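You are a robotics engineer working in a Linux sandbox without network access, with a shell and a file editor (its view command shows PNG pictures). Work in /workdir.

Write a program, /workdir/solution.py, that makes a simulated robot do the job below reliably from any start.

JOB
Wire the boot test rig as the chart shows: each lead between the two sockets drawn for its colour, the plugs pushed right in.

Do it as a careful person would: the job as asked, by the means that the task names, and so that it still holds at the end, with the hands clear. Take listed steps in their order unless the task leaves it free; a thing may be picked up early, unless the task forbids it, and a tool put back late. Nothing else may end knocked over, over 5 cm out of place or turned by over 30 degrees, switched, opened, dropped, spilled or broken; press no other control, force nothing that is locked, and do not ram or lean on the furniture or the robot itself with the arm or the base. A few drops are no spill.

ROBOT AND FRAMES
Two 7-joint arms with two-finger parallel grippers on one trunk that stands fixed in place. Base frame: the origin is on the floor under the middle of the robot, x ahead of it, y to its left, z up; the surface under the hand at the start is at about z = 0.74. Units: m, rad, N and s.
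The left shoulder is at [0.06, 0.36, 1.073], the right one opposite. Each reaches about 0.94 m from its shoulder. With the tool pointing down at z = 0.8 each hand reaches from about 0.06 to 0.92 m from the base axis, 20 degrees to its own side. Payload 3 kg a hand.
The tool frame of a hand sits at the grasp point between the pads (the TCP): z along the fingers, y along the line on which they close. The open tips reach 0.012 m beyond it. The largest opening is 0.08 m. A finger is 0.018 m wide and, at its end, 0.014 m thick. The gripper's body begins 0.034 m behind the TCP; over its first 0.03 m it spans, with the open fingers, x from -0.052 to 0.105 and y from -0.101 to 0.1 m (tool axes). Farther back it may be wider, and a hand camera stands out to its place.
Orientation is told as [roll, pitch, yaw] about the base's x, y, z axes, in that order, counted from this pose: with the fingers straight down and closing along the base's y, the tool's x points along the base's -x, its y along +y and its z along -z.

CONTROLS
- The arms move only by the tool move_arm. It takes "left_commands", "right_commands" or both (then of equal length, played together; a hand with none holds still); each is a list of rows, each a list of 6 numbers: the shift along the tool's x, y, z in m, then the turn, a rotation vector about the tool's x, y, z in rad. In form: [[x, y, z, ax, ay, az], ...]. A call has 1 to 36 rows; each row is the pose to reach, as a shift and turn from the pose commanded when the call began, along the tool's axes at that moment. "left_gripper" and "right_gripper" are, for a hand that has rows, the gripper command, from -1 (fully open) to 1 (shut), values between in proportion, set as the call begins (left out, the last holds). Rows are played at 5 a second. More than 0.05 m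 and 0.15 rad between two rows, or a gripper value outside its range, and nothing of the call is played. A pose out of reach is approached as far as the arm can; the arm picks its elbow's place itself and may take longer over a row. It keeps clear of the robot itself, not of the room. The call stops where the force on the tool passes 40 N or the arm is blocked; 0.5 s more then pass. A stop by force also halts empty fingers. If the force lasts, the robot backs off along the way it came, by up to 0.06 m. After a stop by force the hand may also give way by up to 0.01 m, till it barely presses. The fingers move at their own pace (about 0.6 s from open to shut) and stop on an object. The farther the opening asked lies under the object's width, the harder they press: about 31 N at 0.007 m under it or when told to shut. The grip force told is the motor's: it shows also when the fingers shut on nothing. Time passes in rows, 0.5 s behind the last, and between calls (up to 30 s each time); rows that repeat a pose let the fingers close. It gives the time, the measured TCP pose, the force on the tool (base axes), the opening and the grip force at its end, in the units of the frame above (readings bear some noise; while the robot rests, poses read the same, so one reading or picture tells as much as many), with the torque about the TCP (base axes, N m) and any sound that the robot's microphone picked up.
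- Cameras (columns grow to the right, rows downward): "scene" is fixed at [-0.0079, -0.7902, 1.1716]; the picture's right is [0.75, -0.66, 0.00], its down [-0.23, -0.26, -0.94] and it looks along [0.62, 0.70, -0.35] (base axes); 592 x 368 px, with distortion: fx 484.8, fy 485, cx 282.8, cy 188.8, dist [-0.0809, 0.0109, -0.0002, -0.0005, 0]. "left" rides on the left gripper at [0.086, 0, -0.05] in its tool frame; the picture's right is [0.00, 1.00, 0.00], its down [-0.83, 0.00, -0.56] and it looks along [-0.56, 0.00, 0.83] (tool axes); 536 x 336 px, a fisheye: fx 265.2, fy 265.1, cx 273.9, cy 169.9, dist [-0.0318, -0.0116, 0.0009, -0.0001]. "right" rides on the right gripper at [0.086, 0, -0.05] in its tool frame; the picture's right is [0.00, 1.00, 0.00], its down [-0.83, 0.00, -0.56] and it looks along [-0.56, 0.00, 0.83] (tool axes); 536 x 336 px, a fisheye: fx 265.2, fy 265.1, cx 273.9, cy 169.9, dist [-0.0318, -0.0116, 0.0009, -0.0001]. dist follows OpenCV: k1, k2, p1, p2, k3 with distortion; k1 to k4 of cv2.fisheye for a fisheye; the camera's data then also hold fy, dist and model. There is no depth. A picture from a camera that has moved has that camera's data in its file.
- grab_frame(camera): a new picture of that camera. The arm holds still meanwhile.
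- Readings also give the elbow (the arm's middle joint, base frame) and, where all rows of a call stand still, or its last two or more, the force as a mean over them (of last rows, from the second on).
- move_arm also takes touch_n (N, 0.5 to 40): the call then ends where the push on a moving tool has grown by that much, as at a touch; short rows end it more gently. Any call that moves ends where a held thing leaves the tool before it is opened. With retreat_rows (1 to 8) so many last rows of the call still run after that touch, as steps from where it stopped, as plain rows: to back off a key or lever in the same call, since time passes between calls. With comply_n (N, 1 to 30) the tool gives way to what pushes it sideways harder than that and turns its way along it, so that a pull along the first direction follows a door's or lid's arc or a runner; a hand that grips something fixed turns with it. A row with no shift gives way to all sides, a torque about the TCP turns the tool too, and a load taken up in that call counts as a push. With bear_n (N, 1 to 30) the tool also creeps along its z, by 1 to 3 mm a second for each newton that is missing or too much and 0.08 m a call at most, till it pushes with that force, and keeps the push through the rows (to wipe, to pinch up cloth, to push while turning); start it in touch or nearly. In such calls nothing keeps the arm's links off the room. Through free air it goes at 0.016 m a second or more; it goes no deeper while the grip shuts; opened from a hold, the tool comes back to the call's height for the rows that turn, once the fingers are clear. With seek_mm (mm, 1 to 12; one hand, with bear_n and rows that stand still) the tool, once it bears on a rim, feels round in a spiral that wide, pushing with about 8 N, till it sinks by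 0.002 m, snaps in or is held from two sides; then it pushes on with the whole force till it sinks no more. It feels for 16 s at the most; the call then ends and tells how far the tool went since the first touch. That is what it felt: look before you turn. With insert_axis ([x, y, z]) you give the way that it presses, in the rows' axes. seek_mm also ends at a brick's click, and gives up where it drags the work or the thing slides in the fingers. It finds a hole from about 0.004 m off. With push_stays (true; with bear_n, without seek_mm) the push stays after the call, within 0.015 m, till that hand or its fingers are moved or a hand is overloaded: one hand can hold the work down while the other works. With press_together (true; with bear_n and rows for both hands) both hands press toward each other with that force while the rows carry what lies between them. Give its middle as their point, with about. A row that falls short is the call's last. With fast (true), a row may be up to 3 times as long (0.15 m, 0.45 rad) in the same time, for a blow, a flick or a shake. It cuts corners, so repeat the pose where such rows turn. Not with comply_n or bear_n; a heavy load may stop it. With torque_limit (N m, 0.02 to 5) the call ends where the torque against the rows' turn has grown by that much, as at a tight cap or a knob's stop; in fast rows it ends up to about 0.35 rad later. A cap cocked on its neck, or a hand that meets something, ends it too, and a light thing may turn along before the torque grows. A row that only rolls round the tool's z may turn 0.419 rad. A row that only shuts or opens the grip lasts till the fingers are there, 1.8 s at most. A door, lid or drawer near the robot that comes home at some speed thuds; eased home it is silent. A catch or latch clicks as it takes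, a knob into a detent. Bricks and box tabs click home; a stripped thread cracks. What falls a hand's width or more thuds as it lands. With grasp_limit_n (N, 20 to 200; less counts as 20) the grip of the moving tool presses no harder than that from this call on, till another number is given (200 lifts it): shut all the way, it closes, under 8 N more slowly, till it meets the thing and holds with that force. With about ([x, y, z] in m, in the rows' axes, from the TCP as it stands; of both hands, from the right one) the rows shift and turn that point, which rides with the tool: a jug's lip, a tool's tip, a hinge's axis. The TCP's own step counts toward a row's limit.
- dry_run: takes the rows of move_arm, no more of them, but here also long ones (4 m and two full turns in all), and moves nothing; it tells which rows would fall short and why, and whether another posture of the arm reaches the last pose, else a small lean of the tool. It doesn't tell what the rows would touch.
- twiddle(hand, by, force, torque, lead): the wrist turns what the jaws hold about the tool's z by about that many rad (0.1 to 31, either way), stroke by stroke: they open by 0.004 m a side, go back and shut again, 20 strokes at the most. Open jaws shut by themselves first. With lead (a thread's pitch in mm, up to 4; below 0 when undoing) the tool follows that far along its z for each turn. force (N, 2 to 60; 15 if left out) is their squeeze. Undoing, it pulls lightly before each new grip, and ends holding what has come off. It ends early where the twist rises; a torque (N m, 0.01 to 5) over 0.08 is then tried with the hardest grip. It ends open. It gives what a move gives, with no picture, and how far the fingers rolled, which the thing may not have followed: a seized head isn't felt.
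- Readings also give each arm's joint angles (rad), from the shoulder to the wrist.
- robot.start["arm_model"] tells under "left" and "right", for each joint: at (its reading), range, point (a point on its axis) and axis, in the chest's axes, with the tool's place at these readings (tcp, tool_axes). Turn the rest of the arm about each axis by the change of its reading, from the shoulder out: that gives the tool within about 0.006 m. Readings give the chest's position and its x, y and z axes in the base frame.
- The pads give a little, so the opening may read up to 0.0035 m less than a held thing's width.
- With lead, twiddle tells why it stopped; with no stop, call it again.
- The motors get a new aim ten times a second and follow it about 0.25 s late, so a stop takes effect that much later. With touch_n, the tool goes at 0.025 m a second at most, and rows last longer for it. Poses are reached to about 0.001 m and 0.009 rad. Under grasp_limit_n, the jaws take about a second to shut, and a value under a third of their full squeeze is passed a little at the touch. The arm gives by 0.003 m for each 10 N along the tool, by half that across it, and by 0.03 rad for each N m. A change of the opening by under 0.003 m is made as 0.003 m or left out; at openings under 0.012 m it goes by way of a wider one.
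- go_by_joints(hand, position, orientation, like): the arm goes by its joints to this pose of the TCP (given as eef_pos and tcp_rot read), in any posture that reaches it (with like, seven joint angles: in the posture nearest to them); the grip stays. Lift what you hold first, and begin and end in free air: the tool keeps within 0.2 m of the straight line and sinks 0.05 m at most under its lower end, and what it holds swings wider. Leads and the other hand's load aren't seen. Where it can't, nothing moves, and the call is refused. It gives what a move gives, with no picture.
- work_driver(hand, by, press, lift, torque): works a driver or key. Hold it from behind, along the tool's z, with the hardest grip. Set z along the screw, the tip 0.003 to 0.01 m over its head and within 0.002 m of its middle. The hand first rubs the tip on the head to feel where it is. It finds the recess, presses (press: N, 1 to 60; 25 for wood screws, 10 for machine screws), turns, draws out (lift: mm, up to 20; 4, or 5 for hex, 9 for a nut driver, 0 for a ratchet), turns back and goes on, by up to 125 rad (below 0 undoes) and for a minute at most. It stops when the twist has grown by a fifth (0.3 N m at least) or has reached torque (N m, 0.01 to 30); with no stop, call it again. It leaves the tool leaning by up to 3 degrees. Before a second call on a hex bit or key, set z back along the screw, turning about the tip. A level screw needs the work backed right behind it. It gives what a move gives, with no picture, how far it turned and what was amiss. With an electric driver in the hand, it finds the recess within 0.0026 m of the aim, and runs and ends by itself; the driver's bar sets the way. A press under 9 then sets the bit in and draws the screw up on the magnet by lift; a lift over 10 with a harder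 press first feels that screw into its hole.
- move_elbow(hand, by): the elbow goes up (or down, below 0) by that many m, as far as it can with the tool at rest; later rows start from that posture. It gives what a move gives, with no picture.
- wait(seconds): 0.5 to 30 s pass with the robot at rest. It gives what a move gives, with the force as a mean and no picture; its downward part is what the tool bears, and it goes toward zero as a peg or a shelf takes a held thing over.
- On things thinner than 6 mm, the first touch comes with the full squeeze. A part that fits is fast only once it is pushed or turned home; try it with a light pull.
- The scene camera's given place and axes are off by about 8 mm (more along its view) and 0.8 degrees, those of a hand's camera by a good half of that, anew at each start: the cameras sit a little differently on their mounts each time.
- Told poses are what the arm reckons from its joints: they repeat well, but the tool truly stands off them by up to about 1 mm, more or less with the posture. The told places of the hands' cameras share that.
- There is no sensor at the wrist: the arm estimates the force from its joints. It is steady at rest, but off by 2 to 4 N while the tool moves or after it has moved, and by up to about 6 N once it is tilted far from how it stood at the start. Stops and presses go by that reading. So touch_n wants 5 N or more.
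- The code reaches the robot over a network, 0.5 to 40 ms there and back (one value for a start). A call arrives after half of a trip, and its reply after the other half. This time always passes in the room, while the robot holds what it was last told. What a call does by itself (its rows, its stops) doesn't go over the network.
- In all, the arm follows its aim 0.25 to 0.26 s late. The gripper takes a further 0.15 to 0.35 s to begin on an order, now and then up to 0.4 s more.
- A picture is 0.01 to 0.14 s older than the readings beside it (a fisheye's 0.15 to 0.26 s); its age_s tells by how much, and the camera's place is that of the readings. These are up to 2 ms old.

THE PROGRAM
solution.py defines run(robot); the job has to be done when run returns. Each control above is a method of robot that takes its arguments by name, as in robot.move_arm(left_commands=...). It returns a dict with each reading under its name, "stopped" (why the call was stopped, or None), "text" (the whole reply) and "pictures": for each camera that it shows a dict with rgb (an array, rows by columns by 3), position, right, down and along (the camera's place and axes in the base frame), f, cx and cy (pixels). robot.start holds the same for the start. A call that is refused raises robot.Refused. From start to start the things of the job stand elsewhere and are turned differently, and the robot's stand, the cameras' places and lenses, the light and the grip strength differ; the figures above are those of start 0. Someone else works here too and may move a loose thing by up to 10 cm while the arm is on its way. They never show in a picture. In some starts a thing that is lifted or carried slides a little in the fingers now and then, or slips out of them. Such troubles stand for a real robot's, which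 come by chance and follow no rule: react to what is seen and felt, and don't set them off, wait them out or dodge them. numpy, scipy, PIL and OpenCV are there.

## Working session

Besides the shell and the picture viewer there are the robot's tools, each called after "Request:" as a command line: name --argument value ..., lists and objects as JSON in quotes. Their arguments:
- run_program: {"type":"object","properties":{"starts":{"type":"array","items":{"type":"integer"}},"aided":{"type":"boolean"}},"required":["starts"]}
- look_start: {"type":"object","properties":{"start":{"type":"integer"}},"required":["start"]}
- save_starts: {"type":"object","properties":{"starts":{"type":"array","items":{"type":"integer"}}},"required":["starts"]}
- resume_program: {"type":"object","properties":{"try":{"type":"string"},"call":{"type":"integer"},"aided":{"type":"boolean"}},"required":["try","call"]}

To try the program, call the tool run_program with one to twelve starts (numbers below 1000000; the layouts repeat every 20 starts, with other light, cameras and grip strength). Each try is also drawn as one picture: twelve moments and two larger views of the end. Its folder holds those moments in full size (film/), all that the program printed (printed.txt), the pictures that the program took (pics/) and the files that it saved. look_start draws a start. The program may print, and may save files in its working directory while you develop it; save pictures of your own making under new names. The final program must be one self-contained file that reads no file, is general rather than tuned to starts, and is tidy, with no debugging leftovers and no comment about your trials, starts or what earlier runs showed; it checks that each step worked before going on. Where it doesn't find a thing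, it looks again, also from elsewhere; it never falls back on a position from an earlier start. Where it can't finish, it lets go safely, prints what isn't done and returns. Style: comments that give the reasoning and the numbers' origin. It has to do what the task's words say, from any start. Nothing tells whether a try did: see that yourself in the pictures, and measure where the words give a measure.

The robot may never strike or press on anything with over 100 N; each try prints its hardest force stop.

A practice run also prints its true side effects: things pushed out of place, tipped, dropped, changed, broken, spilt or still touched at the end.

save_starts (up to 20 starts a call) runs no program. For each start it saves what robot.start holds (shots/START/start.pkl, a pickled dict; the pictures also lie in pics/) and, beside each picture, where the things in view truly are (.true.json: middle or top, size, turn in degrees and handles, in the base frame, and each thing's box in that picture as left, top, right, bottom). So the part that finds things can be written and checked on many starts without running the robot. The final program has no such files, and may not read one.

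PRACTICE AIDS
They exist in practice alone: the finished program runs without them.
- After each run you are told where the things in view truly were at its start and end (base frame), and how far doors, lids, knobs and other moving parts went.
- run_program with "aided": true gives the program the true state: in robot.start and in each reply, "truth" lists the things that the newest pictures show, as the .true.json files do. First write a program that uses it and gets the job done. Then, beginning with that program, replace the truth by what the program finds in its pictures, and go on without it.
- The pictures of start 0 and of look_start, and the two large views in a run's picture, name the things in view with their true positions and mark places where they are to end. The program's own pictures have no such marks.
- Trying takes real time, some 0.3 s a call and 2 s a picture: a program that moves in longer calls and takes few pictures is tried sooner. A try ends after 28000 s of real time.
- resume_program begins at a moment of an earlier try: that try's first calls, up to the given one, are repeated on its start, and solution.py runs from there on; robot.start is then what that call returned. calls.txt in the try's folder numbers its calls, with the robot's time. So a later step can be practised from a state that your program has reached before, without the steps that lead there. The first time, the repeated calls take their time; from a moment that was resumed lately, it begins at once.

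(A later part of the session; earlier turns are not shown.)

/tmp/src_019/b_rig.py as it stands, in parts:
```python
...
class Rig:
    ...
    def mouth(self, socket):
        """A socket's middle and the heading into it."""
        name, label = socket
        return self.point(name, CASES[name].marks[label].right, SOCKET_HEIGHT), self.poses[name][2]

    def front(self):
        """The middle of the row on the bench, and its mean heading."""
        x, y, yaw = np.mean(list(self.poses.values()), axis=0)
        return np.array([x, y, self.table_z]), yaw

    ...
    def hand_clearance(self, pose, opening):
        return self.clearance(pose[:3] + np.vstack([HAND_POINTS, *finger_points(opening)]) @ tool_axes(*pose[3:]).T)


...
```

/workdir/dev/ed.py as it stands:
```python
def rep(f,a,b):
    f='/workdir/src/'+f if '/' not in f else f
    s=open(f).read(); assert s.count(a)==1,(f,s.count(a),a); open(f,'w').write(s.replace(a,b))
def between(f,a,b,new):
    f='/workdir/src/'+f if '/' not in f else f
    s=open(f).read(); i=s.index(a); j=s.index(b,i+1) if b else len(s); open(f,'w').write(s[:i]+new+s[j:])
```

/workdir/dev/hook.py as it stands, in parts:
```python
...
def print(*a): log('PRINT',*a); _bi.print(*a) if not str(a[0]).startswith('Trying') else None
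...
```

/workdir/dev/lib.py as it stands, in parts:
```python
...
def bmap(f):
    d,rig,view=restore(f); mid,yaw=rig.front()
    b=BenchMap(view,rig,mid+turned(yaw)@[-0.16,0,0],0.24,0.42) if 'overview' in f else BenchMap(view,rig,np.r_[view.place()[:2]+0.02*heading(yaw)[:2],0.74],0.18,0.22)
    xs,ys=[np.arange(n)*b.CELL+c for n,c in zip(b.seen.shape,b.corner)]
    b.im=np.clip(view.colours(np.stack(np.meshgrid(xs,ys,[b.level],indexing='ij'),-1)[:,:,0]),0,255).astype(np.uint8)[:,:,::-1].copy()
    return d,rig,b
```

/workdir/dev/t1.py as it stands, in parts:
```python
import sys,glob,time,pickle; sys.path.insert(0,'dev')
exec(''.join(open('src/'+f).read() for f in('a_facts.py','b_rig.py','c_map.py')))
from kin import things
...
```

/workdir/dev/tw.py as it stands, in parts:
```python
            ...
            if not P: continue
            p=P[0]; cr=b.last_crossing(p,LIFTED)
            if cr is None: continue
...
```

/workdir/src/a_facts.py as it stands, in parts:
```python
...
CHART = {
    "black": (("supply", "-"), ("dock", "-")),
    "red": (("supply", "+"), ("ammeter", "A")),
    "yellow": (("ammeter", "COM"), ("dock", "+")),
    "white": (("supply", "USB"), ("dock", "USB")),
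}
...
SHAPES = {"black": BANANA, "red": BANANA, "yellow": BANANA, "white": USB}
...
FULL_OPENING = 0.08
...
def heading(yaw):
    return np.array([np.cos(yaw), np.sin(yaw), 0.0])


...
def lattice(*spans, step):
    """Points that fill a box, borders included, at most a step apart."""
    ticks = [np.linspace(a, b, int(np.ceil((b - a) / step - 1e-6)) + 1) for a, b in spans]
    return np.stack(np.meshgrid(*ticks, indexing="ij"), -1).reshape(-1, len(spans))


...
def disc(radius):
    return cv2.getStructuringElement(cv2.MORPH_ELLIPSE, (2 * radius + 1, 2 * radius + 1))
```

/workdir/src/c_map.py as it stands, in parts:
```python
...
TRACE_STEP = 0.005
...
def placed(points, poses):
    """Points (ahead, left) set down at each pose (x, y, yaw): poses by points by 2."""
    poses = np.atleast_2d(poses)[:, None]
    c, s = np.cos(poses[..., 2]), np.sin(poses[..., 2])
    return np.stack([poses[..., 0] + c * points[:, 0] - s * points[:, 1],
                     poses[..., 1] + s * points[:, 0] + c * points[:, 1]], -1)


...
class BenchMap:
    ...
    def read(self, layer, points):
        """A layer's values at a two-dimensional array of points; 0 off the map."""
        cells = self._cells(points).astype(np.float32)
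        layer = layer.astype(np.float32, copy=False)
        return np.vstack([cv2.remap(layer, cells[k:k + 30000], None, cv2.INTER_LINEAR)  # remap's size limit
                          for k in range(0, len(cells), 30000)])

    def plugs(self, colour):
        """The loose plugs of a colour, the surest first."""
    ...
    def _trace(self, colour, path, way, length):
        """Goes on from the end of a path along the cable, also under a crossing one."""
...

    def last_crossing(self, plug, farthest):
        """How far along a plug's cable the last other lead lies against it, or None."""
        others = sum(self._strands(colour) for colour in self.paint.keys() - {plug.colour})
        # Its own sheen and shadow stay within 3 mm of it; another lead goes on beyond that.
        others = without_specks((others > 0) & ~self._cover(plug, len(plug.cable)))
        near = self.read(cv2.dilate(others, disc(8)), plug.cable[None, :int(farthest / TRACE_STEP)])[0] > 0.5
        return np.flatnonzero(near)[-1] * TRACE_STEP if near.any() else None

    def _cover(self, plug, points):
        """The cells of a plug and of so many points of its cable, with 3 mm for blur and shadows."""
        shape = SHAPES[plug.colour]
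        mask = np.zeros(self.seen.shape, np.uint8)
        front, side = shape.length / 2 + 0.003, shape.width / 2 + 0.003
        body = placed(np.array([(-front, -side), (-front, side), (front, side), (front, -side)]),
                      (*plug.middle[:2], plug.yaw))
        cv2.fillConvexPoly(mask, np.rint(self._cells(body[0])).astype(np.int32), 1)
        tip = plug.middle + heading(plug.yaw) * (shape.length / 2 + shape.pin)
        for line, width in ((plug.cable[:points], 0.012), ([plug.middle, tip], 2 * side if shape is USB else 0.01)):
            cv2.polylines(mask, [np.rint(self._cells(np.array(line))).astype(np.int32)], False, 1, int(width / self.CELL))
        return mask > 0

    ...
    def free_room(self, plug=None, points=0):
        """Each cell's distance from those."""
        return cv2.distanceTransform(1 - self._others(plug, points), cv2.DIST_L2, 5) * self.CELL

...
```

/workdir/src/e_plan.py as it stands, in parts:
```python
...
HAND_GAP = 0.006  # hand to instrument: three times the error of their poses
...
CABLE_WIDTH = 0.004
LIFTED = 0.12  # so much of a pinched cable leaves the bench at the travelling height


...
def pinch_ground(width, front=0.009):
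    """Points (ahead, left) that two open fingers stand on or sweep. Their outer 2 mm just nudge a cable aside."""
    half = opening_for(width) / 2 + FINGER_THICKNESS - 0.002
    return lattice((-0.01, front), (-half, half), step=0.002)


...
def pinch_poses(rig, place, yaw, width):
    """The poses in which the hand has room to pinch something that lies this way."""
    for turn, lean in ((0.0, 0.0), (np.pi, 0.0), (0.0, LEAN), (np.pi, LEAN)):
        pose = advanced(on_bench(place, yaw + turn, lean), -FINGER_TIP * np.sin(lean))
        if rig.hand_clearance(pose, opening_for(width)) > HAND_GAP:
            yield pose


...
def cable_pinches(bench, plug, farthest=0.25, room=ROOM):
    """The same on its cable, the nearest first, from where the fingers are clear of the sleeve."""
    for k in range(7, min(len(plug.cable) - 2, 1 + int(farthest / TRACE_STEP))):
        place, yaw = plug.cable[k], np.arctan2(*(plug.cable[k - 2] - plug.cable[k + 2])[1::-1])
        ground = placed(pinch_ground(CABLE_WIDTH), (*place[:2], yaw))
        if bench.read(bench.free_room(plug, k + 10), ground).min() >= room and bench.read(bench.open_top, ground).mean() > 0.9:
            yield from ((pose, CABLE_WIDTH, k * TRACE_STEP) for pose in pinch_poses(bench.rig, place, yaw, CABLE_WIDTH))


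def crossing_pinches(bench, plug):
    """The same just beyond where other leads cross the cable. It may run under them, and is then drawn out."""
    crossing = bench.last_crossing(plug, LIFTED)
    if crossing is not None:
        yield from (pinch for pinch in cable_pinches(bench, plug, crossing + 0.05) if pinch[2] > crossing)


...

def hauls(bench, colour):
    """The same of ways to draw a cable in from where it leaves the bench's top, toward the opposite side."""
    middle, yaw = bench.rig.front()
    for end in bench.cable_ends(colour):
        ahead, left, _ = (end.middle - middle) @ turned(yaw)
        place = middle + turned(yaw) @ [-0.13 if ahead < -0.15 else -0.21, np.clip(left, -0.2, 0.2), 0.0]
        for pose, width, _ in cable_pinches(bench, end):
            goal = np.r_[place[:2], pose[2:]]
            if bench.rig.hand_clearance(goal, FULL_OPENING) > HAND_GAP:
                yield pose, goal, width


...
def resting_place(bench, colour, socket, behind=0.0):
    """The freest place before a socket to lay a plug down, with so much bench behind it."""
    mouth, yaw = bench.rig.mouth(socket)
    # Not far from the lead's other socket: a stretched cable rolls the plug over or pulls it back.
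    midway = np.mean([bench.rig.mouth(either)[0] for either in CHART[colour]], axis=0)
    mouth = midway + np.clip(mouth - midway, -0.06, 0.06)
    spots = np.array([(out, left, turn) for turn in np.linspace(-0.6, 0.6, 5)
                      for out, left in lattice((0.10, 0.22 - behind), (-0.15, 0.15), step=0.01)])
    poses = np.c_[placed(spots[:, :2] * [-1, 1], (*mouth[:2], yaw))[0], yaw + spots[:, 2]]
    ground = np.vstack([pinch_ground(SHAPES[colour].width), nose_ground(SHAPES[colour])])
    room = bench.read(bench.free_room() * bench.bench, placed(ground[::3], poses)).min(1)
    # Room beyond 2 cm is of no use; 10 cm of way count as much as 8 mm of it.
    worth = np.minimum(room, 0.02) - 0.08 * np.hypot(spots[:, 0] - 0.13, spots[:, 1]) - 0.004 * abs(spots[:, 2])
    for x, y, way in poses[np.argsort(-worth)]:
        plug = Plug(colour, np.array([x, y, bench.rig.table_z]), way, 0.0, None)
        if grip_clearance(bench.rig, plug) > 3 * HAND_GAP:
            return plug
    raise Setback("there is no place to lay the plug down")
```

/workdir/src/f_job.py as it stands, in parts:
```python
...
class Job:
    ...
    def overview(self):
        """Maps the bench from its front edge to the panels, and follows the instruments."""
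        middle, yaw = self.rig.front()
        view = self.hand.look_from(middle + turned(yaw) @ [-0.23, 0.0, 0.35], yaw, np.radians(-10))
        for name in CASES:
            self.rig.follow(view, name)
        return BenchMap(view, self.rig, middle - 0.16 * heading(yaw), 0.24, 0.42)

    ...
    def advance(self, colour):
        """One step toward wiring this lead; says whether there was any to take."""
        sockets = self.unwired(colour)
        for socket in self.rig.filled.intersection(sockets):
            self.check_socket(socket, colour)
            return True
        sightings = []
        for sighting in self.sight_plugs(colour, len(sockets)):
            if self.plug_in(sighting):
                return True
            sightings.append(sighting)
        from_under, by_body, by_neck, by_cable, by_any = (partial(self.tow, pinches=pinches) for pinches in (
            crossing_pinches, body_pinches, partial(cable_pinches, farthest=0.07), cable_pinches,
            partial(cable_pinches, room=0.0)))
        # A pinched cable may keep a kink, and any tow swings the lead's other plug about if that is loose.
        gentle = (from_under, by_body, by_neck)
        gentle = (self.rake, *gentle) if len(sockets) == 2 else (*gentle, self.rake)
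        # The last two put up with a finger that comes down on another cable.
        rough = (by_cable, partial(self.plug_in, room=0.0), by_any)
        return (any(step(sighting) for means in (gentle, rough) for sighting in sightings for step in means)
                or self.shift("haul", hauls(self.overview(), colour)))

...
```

```bash
cd /workdir && python - <<'P'
exec(open('dev/ed.py').read())
between('c_map.py','    def last_crossing(','    def _cover(','''    def last_underpass(self, plug, farthest):
        """How far from a plug its cable last runs under another lead, or None: there, that lead's colour replaces its own."""
        along = np.arange(SHAPES[plug.colour].length / 2, farthest, self.CELL)
        points = np.array([np.interp(along, np.arange(len(plug.cable)) * TRACE_STEP, axis) for axis in plug.cable.T]).T[None]
        others = np.max([self.read(paint, points)[0] for colour, paint in self.paint.items() if colour != plug.colour], axis=0)
        hidden = (others > 0.4) & (self.read(cv2.dilate(self.paint[plug.colour], disc(1)), points)[0] < 0.3)
        return along[hidden].max() if hidden.any() else None

''')
rep('e_plan.py','LIFTED = 0.12  # so much of a pinched cable leaves the bench at the travelling height\n','NECK = 0.07  # so much of a pinched cable is stiff enough to carry its plug ahead of it\n')
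between('e_plan.py','def crossing_pinches(','def hauls(','''def underpass_pinches(bench, plug):
    """The same beyond where the cable runs under other leads. Lifted from this side, it would wind round them."""
    underpass = bench.last_underpass(plug, 0.12)
    if underpass:
        yield from (pinch for pinch in cable_pinches(bench, plug, 0.18) if pinch[2] > underpass)


def tows(overview, plug, socket, pinches):
    """(pinch, release, width) of ways to lay a plug down before its socket, or to drag it from where it lies."""
    for pose, width, behind in islice(pinches, 40):
        if behind > NECK:
            goal = drag_goal(overview, plug, pose, behind)
        else:
            rest = resting_place(overview, plug.colour, socket, behind)
            reverse = np.pi if np.cos(pose[3] - plug.yaw) < 0 else 0.0
            goal = np.r_[rest.middle[:2] - behind * heading(rest.yaw)[:2], pose[2], rest.yaw + reverse, pose[4]]
        if overview.rig.hand_clearance(goal, FULL_OPENING) > HAND_GAP:
            yield pose, goal, width


def drag_goal(bench, plug, pinch, behind):
    """Where to take a pinch that is so far behind a plug, so that the plug trails after it onto free ground."""
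    away = np.arctan2(*(pinch[:2] - plug.middle[:2])[::-1])
    far, turn = np.array([(far, turn) for far in np.linspace(0.06, 0.2, 8) for turn in np.linspace(-1.6, 1.6, 17)]).T
    ways = np.c_[np.cos(away + turn), np.sin(away + turn)]
    # A lifted cable spans about four fifths of its length.
    lands, goals = (plug.middle[:2] + ways * (far + trail)[:, None] for trail in (0.0, 0.8 * behind))
    ground = placed(lattice((-0.03, 0.03), (-0.02, 0.02), step=0.005), np.c_[lands, away + turn])
    room = bench.read(bench.free_room() * bench.bench, ground).min(1)
    middle, yaw = bench.rig.front()
    # Both stay where the hand has room and on the bench, and the shortest lead (0.45 m) stays slack.
    outs = (middle[:2] - np.array([lands, goals])) @ heading(yaw)[:2]
    stretch = np.linalg.norm(goals - bench.rig.midway(plug.colour)[:2], axis=1) + behind - 0.38
    trespass = abs(outs - np.clip(outs, 0.11, 0.26)).max(0) + np.maximum(stretch, 0.0)
    best = (np.minimum(room, 0.02) - 0.006 * abs(turn) - 0.03 * far - trespass).argmax()
    return np.r_[goals[best], pinch[2], pinch[3] + turn[best], pinch[4]]


''')
rep('e_plan.py','''    midway = np.mean([bench.rig.mouth(either)[0] for either in CHART[colour]], axis=0)
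''','''    midway = bench.rig.midway(colour)
''')
rep('b_rig.py','''    def front(self):''','''    def midway(self, colour):
        """The point between a lead's two sockets."""
        return np.mean([self.mouth(socket)[0] for socket in CHART[colour]], axis=0)

    def front(self):''')
rep('f_job.py','crossing_pinches, body_pinches, partial(cable_pinches, farthest=0.07)','underpass_pinches, body_pinches, partial(cable_pinches, farthest=NECK)')
rep('e_plan.py','yield from ((pose, CABLE_WIDTH, k * TRACE_STEP) for','yield from ((pose, CABLE_WIDTH, min(k * TRACE_STEP, farthest)) for')
rep('/workdir/dev/tw.py','b.last_crossing(p,LIFTED)','b.last_underpass(p,0.12)'); rep('/workdir/dev/tw.py','crossing_pinches','underpass_pinches')
P
python dev/tw.py v/a.png 12 runs/019_start1[0-8] runs/016_start[4679]
```

```text
13
```

View /workdir/v/a.png

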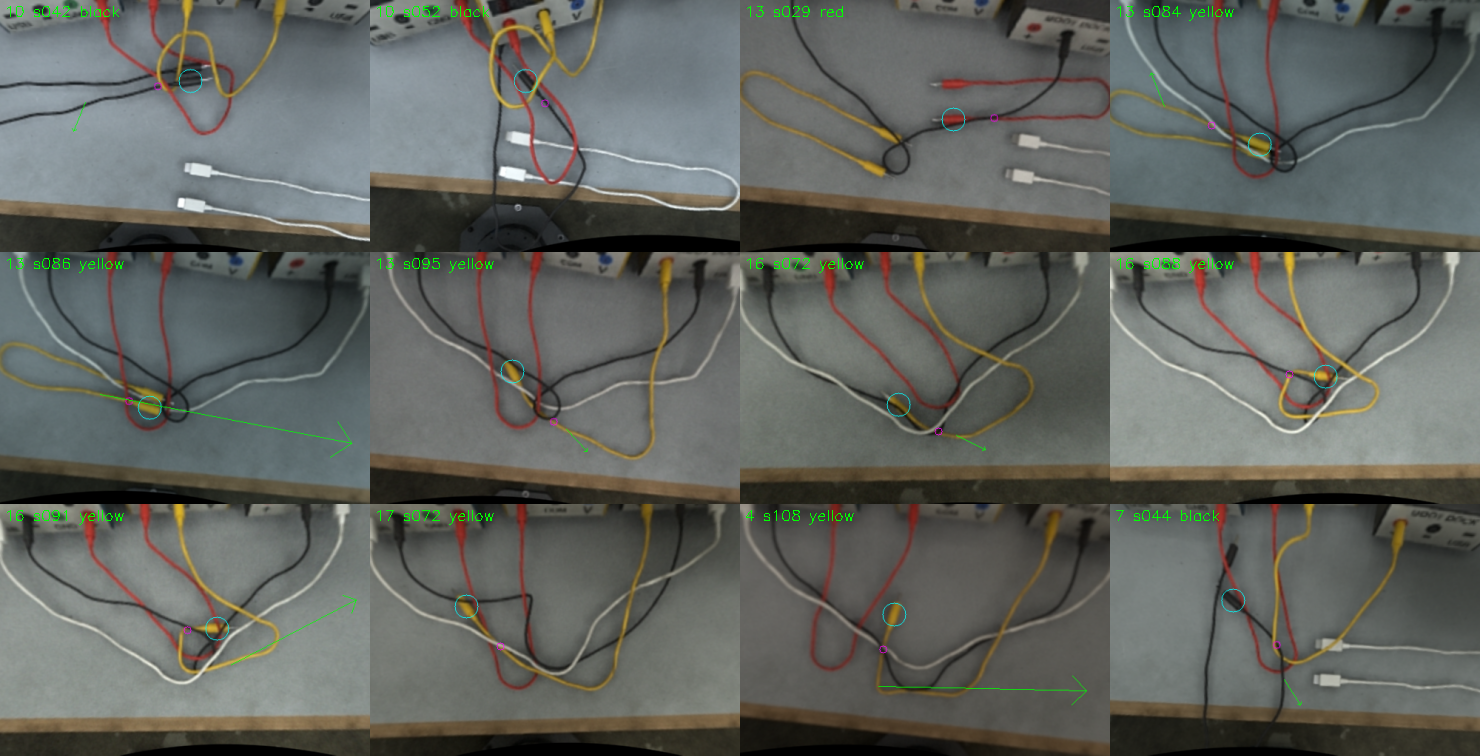

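```bash
cd /workdir && python - <<'P'
exec(open('dev/ed.py').read())
rep('e_plan.py','min(k * TRACE_STEP, farthest)','k * TRACE_STEP')
rep('e_plan.py','NECK = 0.07 ','NECK = 0.072 ')
rep('e_plan.py','np.linspace(0.06, 0.2, 8)','np.linspace(0.0, 0.14, 8)')
rep('e_plan.py','(plug.middle[:2] + ways * (far + trail)','(pinch[:2] + ways * (far + trail)')
rep('e_plan.py','bench.read(bench.free_room() * bench.bench, ground).min(1)\n    middle','bench.read(bench.free_room(plug, len(plug.cable)) * bench.bench, ground).min(1)\n    middle')
rep('e_plan.py','cable_pinches(bench, plug, 0.18)','cable_pinches(bench, plug, 0.2)')
P
python dev/tw.py v/a.png 12 runs/019_start1[0-8] runs/016_start[4679]; python - <<'P'
exec(open('/workdir/dev/lib.py').read())
for f,col,xy in (('019_start17/s072_left_close_view','yellow',(0.473,0.029)),('019_start13/s029_right_close_view','red',(0.517,-0.17))):
    d,rig,b=bmap('runs/'+f+'.pkl'); p=min(b.plugs(col),key=lambda p:np.linalg.norm(p.middle[:2]-xy))
    for k in range(14,min(48,len(p.cable)-2),3):
        place, yaw = p.cable[k], np.arctan2(*(p.cable[k - 2] - p.cable[k + 2])[1::-1]); g=placed(pinch_ground(CABLE_WIDTH), (*place[:2], yaw))
        print(k,'%.3f %.2f %d'%(b.read(b.free_room(p,k+10),g).min(),b.read(b.open_top,g).mean(),len(list(pinch_poses(rig,place,yaw,.004)))),end=' | ')
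    print()
P
```

```text
13
14 0.000 1.00 4 | 17 0.000 1.00 4 | 20 0.000 1.00 4 | 23 0.000 1.00 4 | 26 0.000 1.00 4 | 29 0.000 1.00 4 | 32 0.000 1.00 4 | 35 0.000 1.00 4 | 38 0.003 1.00 4 | 41 0.012 1.00 4 | 44 0.016 1.00 4 | 47 0.004 1.00 4 | 
14 0.000 1.00 1 | 17 0.000 1.00 1 | 20 0.000 1.00 0 | 23 0.000 1.00 0 | 26 0.007 1.00 0 | 29 0.016 1.00 0 | 32 0.022 1.00 0 | 35 0.026 1.00 0 | 38 0.022 1.00 0 | 41 0.000 0.99 0 | 44 0.000 0.79 1 | 47 0.000 0.87 1 | 
```

View /workdir/v/a.png

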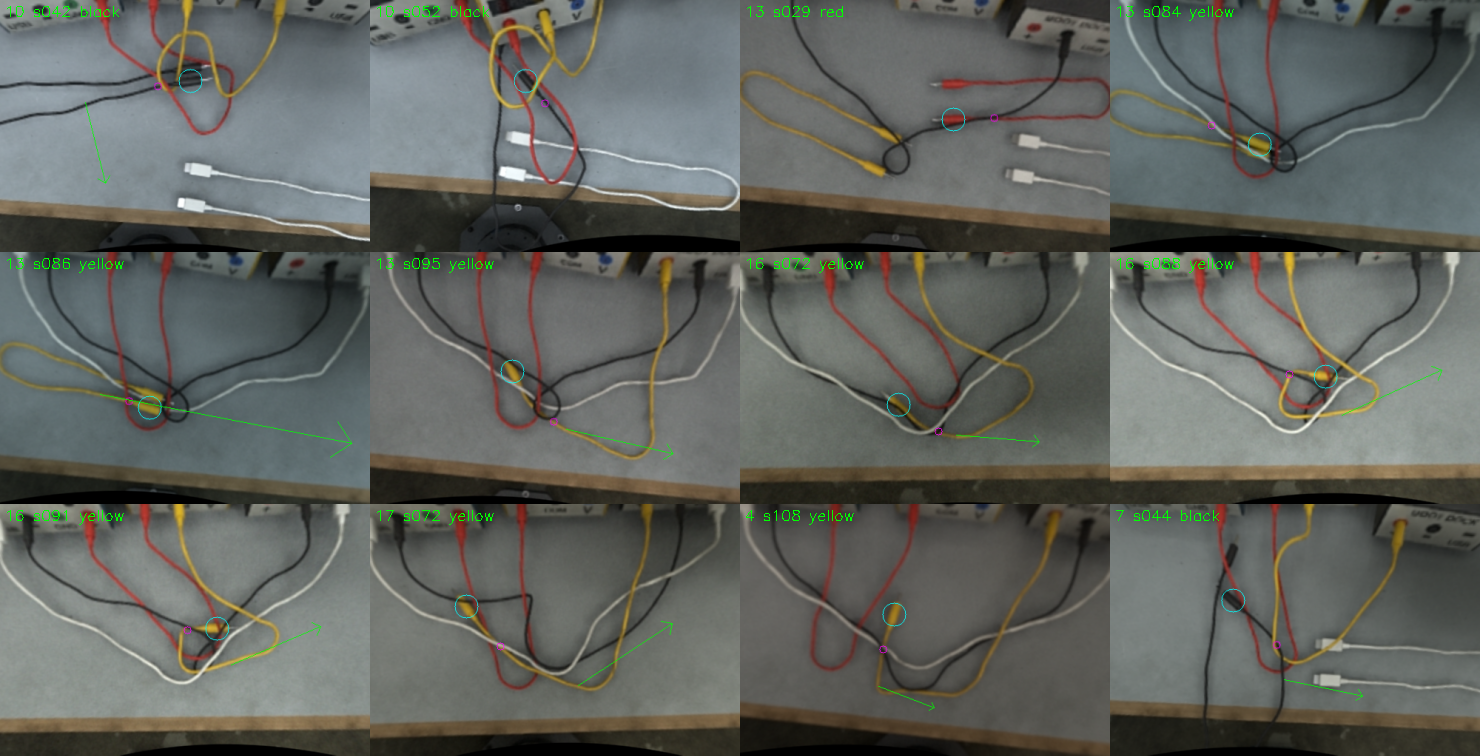

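```bash
cd /workdir && python - <<'P'
exec(open('/workdir/dev/lib.py').read())
for s in (11,13,14,15,16,17,18):
    d,rig,b=bmap(sorted(glob.glob(f'runs/019_start{s}/*overview*'))[0]); o=[]
    for c in CHART:
        P=b.plugs(c)
        if len(P)<2: continue
        path=b._trace(c,list(P[0].cable[:5]),P[0].yaw+np.pi,0.9); dd=np.linalg.norm(path-P[1].middle,axis=1); k=dd.argmin()
        if dd[k]<0.006: o.append(f'{c} {k*0.005:.3f}')
    print(s,o)
P
```

```text
11 ['black 0.620']
13 []
14 []
15 ['yellow 0.420', 'white 0.625']
16 ['yellow 0.445']
17 ['black 0.625', 'yellow 0.450', 'white 0.605']
18 ['white 0.600']
```

```bash
cd /workdir && ls src dev && wc -l src/*.py && cat src/a_facts.py
```

```text
dev:
ba.pkl
ba.py
base.py
base2.py
brief.sh
cam.py
crop.py
e1.py
e2.py
e3.py
e4.py
ed.py
hook.py
ins.py
k1.py
k2.py
kin.py
kin_in.py
lay.py
lib.py
m1.py
m12.pkl
m2.py
mk.sh
mont.py
ov.py
ps.py
ps2.py
res.py
seq.py
show.py
t1.py
t2.py
t3.py
t4.py
t5.py
t6.py
t7.py
t8.py
tops.py
tw.py
wedge.py
x1.py
x2.py
x3.py

src:
a_facts.py
b_rig.py
c_map.py
d_hand.py
e_plan.py
f_job.py
  149 src/a_facts.py
  308 src/b_rig.py
  318 src/c_map.py
  178 src/d_hand.py
  177 src/e_plan.py
  530 src/f_job.py
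 1660 total
"""Wires the boot test rig: four leads, eight plugs, three instruments.

The hand cameras are first calibrated on the instruments' front panels. Then,
plug by plug: find it from above, grip it with the fingers leaning toward its
tip, push it into its socket till it snaps, and look whether it sits flush.
A plug that can't be gripped where it lies is raked or towed to a free place.
"""
from collections import namedtuple
from functools import partial
from itertools import islice

import cv2
import numpy as np
from scipy.optimize import least_squares, minimize
from scipy.spatial.transform import Rotation

UP = np.array([0.0, 0.0, 1.0])
TABLE_Z = 0.74  # the told height of the bench; the calibration refines it

# ----------------------------------------------------------------------------
# The rig. Lengths are in m, measured in rectified close-up pictures.
# ----------------------------------------------------------------------------

# The chart, with each lead's left socket first.
CHART = {
    "black": (("supply", "-"), ("dock", "-")),
    "red": (("supply", "+"), ("ammeter", "A")),
    "yellow": (("ammeter", "COM"), ("dock", "+")),
    "white": (("supply", "USB"), ("dock", "USB")),
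}

# Paint, as red, green and blue relative to the light grey of a panel.
LIGHT, DARK = (1.0, 1.0, 1.0), (0.15, 0.15, 0.15)
RED, GREEN, BLUE = (1.0, 0.2, 0.2), (0.2, 0.7, 0.3), (0.15, 0.35, 1.0)

SOCKET_HEIGHT = 0.034
CASE_DEPTH = 0.160
# A mark on a panel: its middle (right of the panel's middle, over the bench) and size.
Mark = namedtuple("Mark", "right up width height round paint")
Case = namedtuple("Case", "width height paint knob marks")


def ring(right, paint):
    return Mark(right, SOCKET_HEIGHT, 0.017, 0.017, True, paint)


def slot(right):
    return Mark(right, SOCKET_HEIGHT, 0.0135, 0.006, False, DARK)


def display(right, up):
    return Mark(right, up, 0.061, 0.022, False, DARK)


CASES = {
    "supply": Case(0.160, 0.095, (0.4, 0.6, 0.75), (0.046, 0.064), {
        "USB": slot(-0.057), "-": ring(-0.019, DARK), "GND": ring(0.019, GREEN),
        "+": ring(0.057, RED), "display": display(-0.040, 0.073)}),
    "ammeter": Case(0.135, 0.085, (1.5, 1.15, 0.2), (0.035, 0.055), {
        "A": ring(-0.042, RED), "COM": ring(0.0, DARK), "V": ring(0.042, BLUE),
        "display": display(-0.0275, 0.063)}),
    "dock": Case(0.140, 0.068, (0.35, 0.35, 0.35), None, {
        "+": ring(-0.044, RED), "-": ring(-0.002, DARK), "USB": slot(0.043)}),
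}

# A plug is a metal pin, a body, and a tapered sleeve from which the cable runs.
# twist (rad): a round pin turns freely in its socket, a flat one only by its play.
Shape = namedtuple("Shape", "pin length width height twist")
BANANA = Shape(0.016, 0.030, 0.012, 0.012, 0.12)
USB = Shape(0.009, 0.028, 0.016, 0.008, 0.03)
SLEEVE = 0.009
SHAPES = {"black": BANANA, "red": BANANA, "yellow": BANANA, "white": USB}

# ----------------------------------------------------------------------------
# The gripper, in tool axes.
# ----------------------------------------------------------------------------

CAMERA = np.array([0.086, 0.0, -0.05])
CAMERA_AXES = np.array([[0.0, 1.0, 0.0], [-0.83, 0.0, -0.56], [-0.56, 0.0, 0.83]])  # right, down, along
FINGER_TIP, FINGER_WIDTH, FINGER_THICKNESS = 0.012, 0.018, 0.014
FULL_OPENING = 0.08
# Boxes (x from, x to, half of y, z from, z to) round the body, the block on its
# back, the camera and the wrist: the told spans, split up after a side view.
HAND_BOXES = ((-0.020, 0.020, 0.101, -0.065, -0.034), (-0.031, 0.031, 0.106, -0.135, -0.065),
              (-0.052, -0.028, 0.017, -0.082, -0.046), (0.070, 0.105, 0.014, -0.086, -0.051),
              (-0.050, 0.050, 0.050, -0.210, -0.100))

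# Leaning the fingers 25 degrees toward the plug's tip lifts the block 9 mm over
# the supply at a socket, and keeps the camera 2 cm over the bench at the grip.
LEAN = np.radians(25)
# From the front of the plug's body back to the TCP: the pads lie wholly on the
# body, and the finger tips stay 8 mm off the panel when the plug is home.
GRIP_BACK = 0.021
SIDE_GAP = 0.0045  # pad to plug before closing: three times the error of a sighting


class Setback(Exception):
    """A step didn't work; the job looks again and retries."""


class Caught(Exception):
    """The hand can't move away without dragging something along."""


def heading(yaw):
    return np.array([np.cos(yaw), np.sin(yaw), 0.0])


def turned(yaw):
    """Axes ahead, left and up of something that heads this way."""
    c, s = np.cos(yaw), np.sin(yaw)
    return np.array([[c, -s, 0.0], [s, c, 0.0], [0.0, 0.0, 1.0]])


def tool_axes(yaw, lean):
    """The fingers lean from straight down toward the heading; the camera is behind them."""
    c, s = np.cos(lean), np.sin(lean)
    return turned(yaw) @ np.array([[-c, 0.0, s], [0.0, 1.0, 0.0], [-s, 0.0, -c]])


def wrapped(angle):
    return (angle + np.pi) % (2 * np.pi) - np.pi


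def tip_drop(lean):
    """How far the lowest edge of the leaning fingers is under the TCP."""
    return FINGER_TIP * np.cos(lean) + FINGER_WIDTH / 2 * abs(np.sin(lean))


def ramp(values, zero, one):
    return np.clip((values - zero) / (one - zero), 0.0, 1.0).astype(np.float32)


def lattice(*spans, step):
    """Points that fill a box, borders included, at most a step apart."""
    ticks = [np.linspace(a, b, int(np.ceil((b - a) / step - 1e-6)) + 1) for a, b in spans]
    return np.stack(np.meshgrid(*ticks, indexing="ij"), -1).reshape(-1, len(spans))


def finger_points(opening):
    """Points on each of the two fingers: its tip, and its thicker root."""
    inner = opening / 2
    finger = np.vstack([lattice((-0.01, 0.01), (inner, inner + FINGER_THICKNESS), (-0.007, FINGER_TIP), step=0.007),
                        lattice((-0.011, 0.011), (inner, inner + 0.027), (-0.034, -0.018), step=0.01)])
    return finger, finger * [1, -1, 1]


def disc(radius):
    return cv2.getStructuringElement(cv2.MORPH_ELLIPSE, (2 * radius + 1, 2 * radius + 1))
```

```bash
cd /workdir && cat src/e_plan.py
```

```text
# ----------------------------------------------------------------------------
# Where the fingers can go.
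# ----------------------------------------------------------------------------

HAND_GAP = 0.006  # hand to instrument: three times the error of their poses
ROOM = 0.001  # finger to another lead: one cell of the map
CABLE_WIDTH = 0.004
NECK = 0.072  # so much of a pinched cable is stiff enough to carry its plug ahead of it


def opening_for(width):
    return width + 2 * SIDE_GAP


def on_bench(place, yaw, lean):
    """The pose with the finger tips on a place on the bench."""
    return np.r_[place + UP * tip_drop(lean), yaw, lean]


def grip_pose(plug):
    return advanced(on_bench(plug.middle, plug.yaw, LEAN), SHAPES[plug.colour].length / 2 - GRIP_BACK)


def grip_clearance(rig, plug):
    return rig.hand_clearance(grip_pose(plug), opening_for(SHAPES[plug.colour].width))


def pinch_ground(width, front=0.009):
    """Points (ahead, left) that two open fingers stand on or sweep. Their outer 2 mm just nudge a cable aside."""
    half = opening_for(width) / 2 + FINGER_THICKNESS - 0.002
    return lattice((-0.01, front), (-half, half), step=0.002)


def nose_ground(shape):
    """The same round the part of a plug that stands out before the fingers."""
    half = shape.width / 2 + 0.005
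    return lattice((0.0, shape.length / 2 + shape.pin), (-half, half), step=0.002)


def room_at(bench, plug, ground):
    """How near anything else comes to this ground round a plug."""
    return bench.read(bench.free_room(plug, 10), placed(ground, (*plug.middle[:2], plug.yaw))).min()


def lies_apart(bench, plug):
    """Whether the fingers keep off the other plugs, all but a corner."""
    ground = placed(pinch_ground(SHAPES[plug.colour].width), (*plug.middle[:2], plug.yaw))
    return bench.read(bench.other_plugs(plug), ground).mean() < 0.02


def grips(bench, plug, room):
    """(grip, pose to lift from), if the plug can be gripped. It is first drawn out from under what lies at its nose."""
    shape, grip = SHAPES[plug.colour], grip_pose(plug)
    free = grip if room_at(bench, plug, nose_ground(shape)) >= ROOM else raised(advanced(grip, -0.03), 0.003)
    # The front halves of the leaning tips are higher than a cable.
    if (room_at(bench, plug, pinch_ground(shape.width, front=0.002)) >= room and lies_apart(bench, plug)
            and all(bench.rig.hand_clearance(pose, opening_for(shape.width)) > HAND_GAP for pose in (grip, free))):
        yield grip, free


def pinch_poses(rig, place, yaw, width):
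    """The poses in which the hand has room to pinch something that lies this way."""
    for turn, lean in ((0.0, 0.0), (np.pi, 0.0), (0.0, LEAN), (np.pi, LEAN)):
        pose = advanced(on_bench(place, yaw + turn, lean), -FINGER_TIP * np.sin(lean))
        if rig.hand_clearance(pose, opening_for(width)) > HAND_GAP:
            yield pose


def body_pinches(bench, plug):
    """(pose, width, distance from the plug) of pinches on a plug's body; cables beside it don't matter."""
    width = SHAPES[plug.colour].width
    if lies_apart(bench, plug) and not bench.is_crossed(plug):
        yield from ((pose, width, 0.0) for pose in pinch_poses(bench.rig, plug.middle, plug.yaw, width))


def cable_pinches(bench, plug, farthest=0.25, room=ROOM):
    """The same on its cable, the nearest first, from where the fingers are clear of the sleeve."""
    for k in range(7, min(len(plug.cable) - 2, 1 + int(farthest / TRACE_STEP))):
        place, yaw = plug.cable[k], np.arctan2(*(plug.cable[k - 2] - plug.cable[k + 2])[1::-1])
        ground = placed(pinch_ground(CABLE_WIDTH), (*place[:2], yaw))
        if bench.read(bench.free_room(plug, k + 10), ground).min() >= room and bench.read(bench.open_top, ground).mean() > 0.9:
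            yield from ((pose, CABLE_WIDTH, k * TRACE_STEP) for pose in pinch_poses(bench.rig, place, yaw, CABLE_WIDTH))


def underpass_pinches(bench, plug):
    """The same beyond where the cable runs under other leads. Lifted from this side, it would wind round them."""
    underpass = bench.last_underpass(plug, 0.12)
    if underpass:
        yield from (pinch for pinch in cable_pinches(bench, plug, 0.2) if pinch[2] > underpass)


def tows(overview, plug, socket, pinches):
    """(pinch, release, width) of ways to lay a plug down before its socket, or to drag it from where it lies."""
    for pose, width, behind in islice(pinches, 40):
        if behind > NECK:
            goal = drag_goal(overview, plug, pose, behind)
        else:
            rest = resting_place(overview, plug.colour, socket, behind)
            reverse = np.pi if np.cos(pose[3] - plug.yaw) < 0 else 0.0
            goal = np.r_[rest.middle[:2] - behind * heading(rest.yaw)[:2], pose[2], rest.yaw + reverse, pose[4]]
        if overview.rig.hand_clearance(goal, FULL_OPENING) > HAND_GAP:
            yield pose, goal, width


def drag_goal(bench, plug, pinch, behind):
    """Where to take a pinch that is so far behind a plug, so that the plug trails after it onto free ground."""
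    away = np.arctan2(*(pinch[:2] - plug.middle[:2])[::-1])
    far, turn = np.array([(far, turn) for far in np.linspace(0.0, 0.14, 8) for turn in np.linspace(-1.6, 1.6, 17)]).T
    ways = np.c_[np.cos(away + turn), np.sin(away + turn)]
    # A lifted cable spans about four fifths of its length.
    lands, goals = (pinch[:2] + ways * (far + trail)[:, None] for trail in (0.0, 0.8 * behind))
    ground = placed(lattice((-0.03, 0.03), (-0.02, 0.02), step=0.005), np.c_[lands, away + turn])
    room = bench.read(bench.free_room(plug, len(plug.cable)) * bench.bench, ground).min(1)
    middle, yaw = bench.rig.front()
    # Both stay where the hand has room and on the bench, and the shortest lead (0.45 m) stays slack.
    outs = (middle[:2] - np.array([lands, goals])) @ heading(yaw)[:2]
    stretch = np.linalg.norm(goals - bench.rig.midway(plug.colour)[:2], axis=1) + behind - 0.38
    trespass = abs(outs - np.clip(outs, 0.11, 0.26)).max(0) + np.maximum(stretch, 0.0)
    best = (np.minimum(room, 0.02) - 0.006 * abs(turn) - 0.03 * far - trespass).argmax()
    return np.r_[goals[best], pinch[2], pinch[3] + turn[best], pinch[4]]


def hauls(bench, colour):
    """The same of ways to draw a cable in from where it leaves the bench's top, toward the opposite side."""
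    middle, yaw = bench.rig.front()
    for end in bench.cable_ends(colour):
        ahead, left, _ = (end.middle - middle) @ turned(yaw)
        place = middle + turned(yaw) @ [-0.13 if ahead < -0.15 else -0.21, np.clip(left, -0.2, 0.2), 0.0]
        for pose, width, _ in cable_pinches(bench, end):
            goal = np.r_[place[:2], pose[2:]]
            if bench.rig.hand_clearance(goal, FULL_OPENING) > HAND_GAP:
                yield pose, goal, width


def rakes(bench, plug):
    """(start, end) of strokes with shut fingers that draw a plug away from the panels."""
    rig = bench.rig
    yaw = rig.nearest_heading(plug.middle)
    room = bench.free_room(plug, 0)
    sole = lattice((-0.009, 0.009), (-FINGER_THICKNESS, FINGER_THICKNESS), step=0.002)
    body = plug.middle + lattice((-1, 1), step=0.2) * heading(plug.yaw) * SHAPES[plug.colour].length / 2
    # Behind the body's middle, the stroke also turns the pin toward the panels.
    for k in (3, 4, 5, 2, 6, 8, 10, 12, 0):
        for beyond in (0.020, 0.025, 0.030) if k < len(plug.cable) else ():
            place = plug.cable[k] + beyond * heading(yaw)
            ground = placed(sole, (*place[:2], yaw))
            to_body = np.linalg.norm(ground[0][:, None] - body[:, :2], axis=2).min() - SHAPES[plug.colour].width / 2
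            if min(bench.read(room, ground).min(), to_body) < 0.003:
                continue
            for lean in (0.0, LEAN):
                start = advanced(on_bench(place, yaw, lean), -FINGER_TIP * np.sin(lean))
                # Half the hand's width and 2 cm: from there a plug can be gripped at any heading.
                short = 0.121 - rig.clearance(plug.cable[k][None])
                end = advanced(start, -np.clip(short, 0.015, 0.07) - (beyond - 0.013))
                if all(rig.hand_clearance(pose, 0.0) > HAND_GAP for pose in np.linspace(start, end, 4)):
                    yield start, end


def resting_place(bench, colour, socket, behind=0.0):
    """The freest place before a socket to lay a plug down, with so much bench behind it."""
    mouth, yaw = bench.rig.mouth(socket)
    # Not far from the lead's other socket: a stretched cable rolls the plug over or pulls it back.
    midway = bench.rig.midway(colour)
    mouth = midway + np.clip(mouth - midway, -0.06, 0.06)
    spots = np.array([(out, left, turn) for turn in np.linspace(-0.6, 0.6, 5)
                      for out, left in lattice((0.10, 0.22 - behind), (-0.15, 0.15), step=0.01)])
    poses = np.c_[placed(spots[:, :2] * [-1, 1], (*mouth[:2], yaw))[0], yaw + spots[:, 2]]
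    ground = np.vstack([pinch_ground(SHAPES[colour].width), nose_ground(SHAPES[colour])])
    room = bench.read(bench.free_room() * bench.bench, placed(ground[::3], poses)).min(1)
    # Room beyond 2 cm is of no use; 10 cm of way count as much as 8 mm of it.
    worth = np.minimum(room, 0.02) - 0.08 * np.hypot(spots[:, 0] - 0.13, spots[:, 1]) - 0.004 * abs(spots[:, 2])
    for x, y, way in poses[np.argsort(-worth)]:
        plug = Plug(colour, np.array([x, y, bench.rig.table_z]), way, 0.0, None)
        if grip_clearance(bench.rig, plug) > 3 * HAND_GAP:
            return plug
    raise Setback("there is no place to lay the plug down")
```

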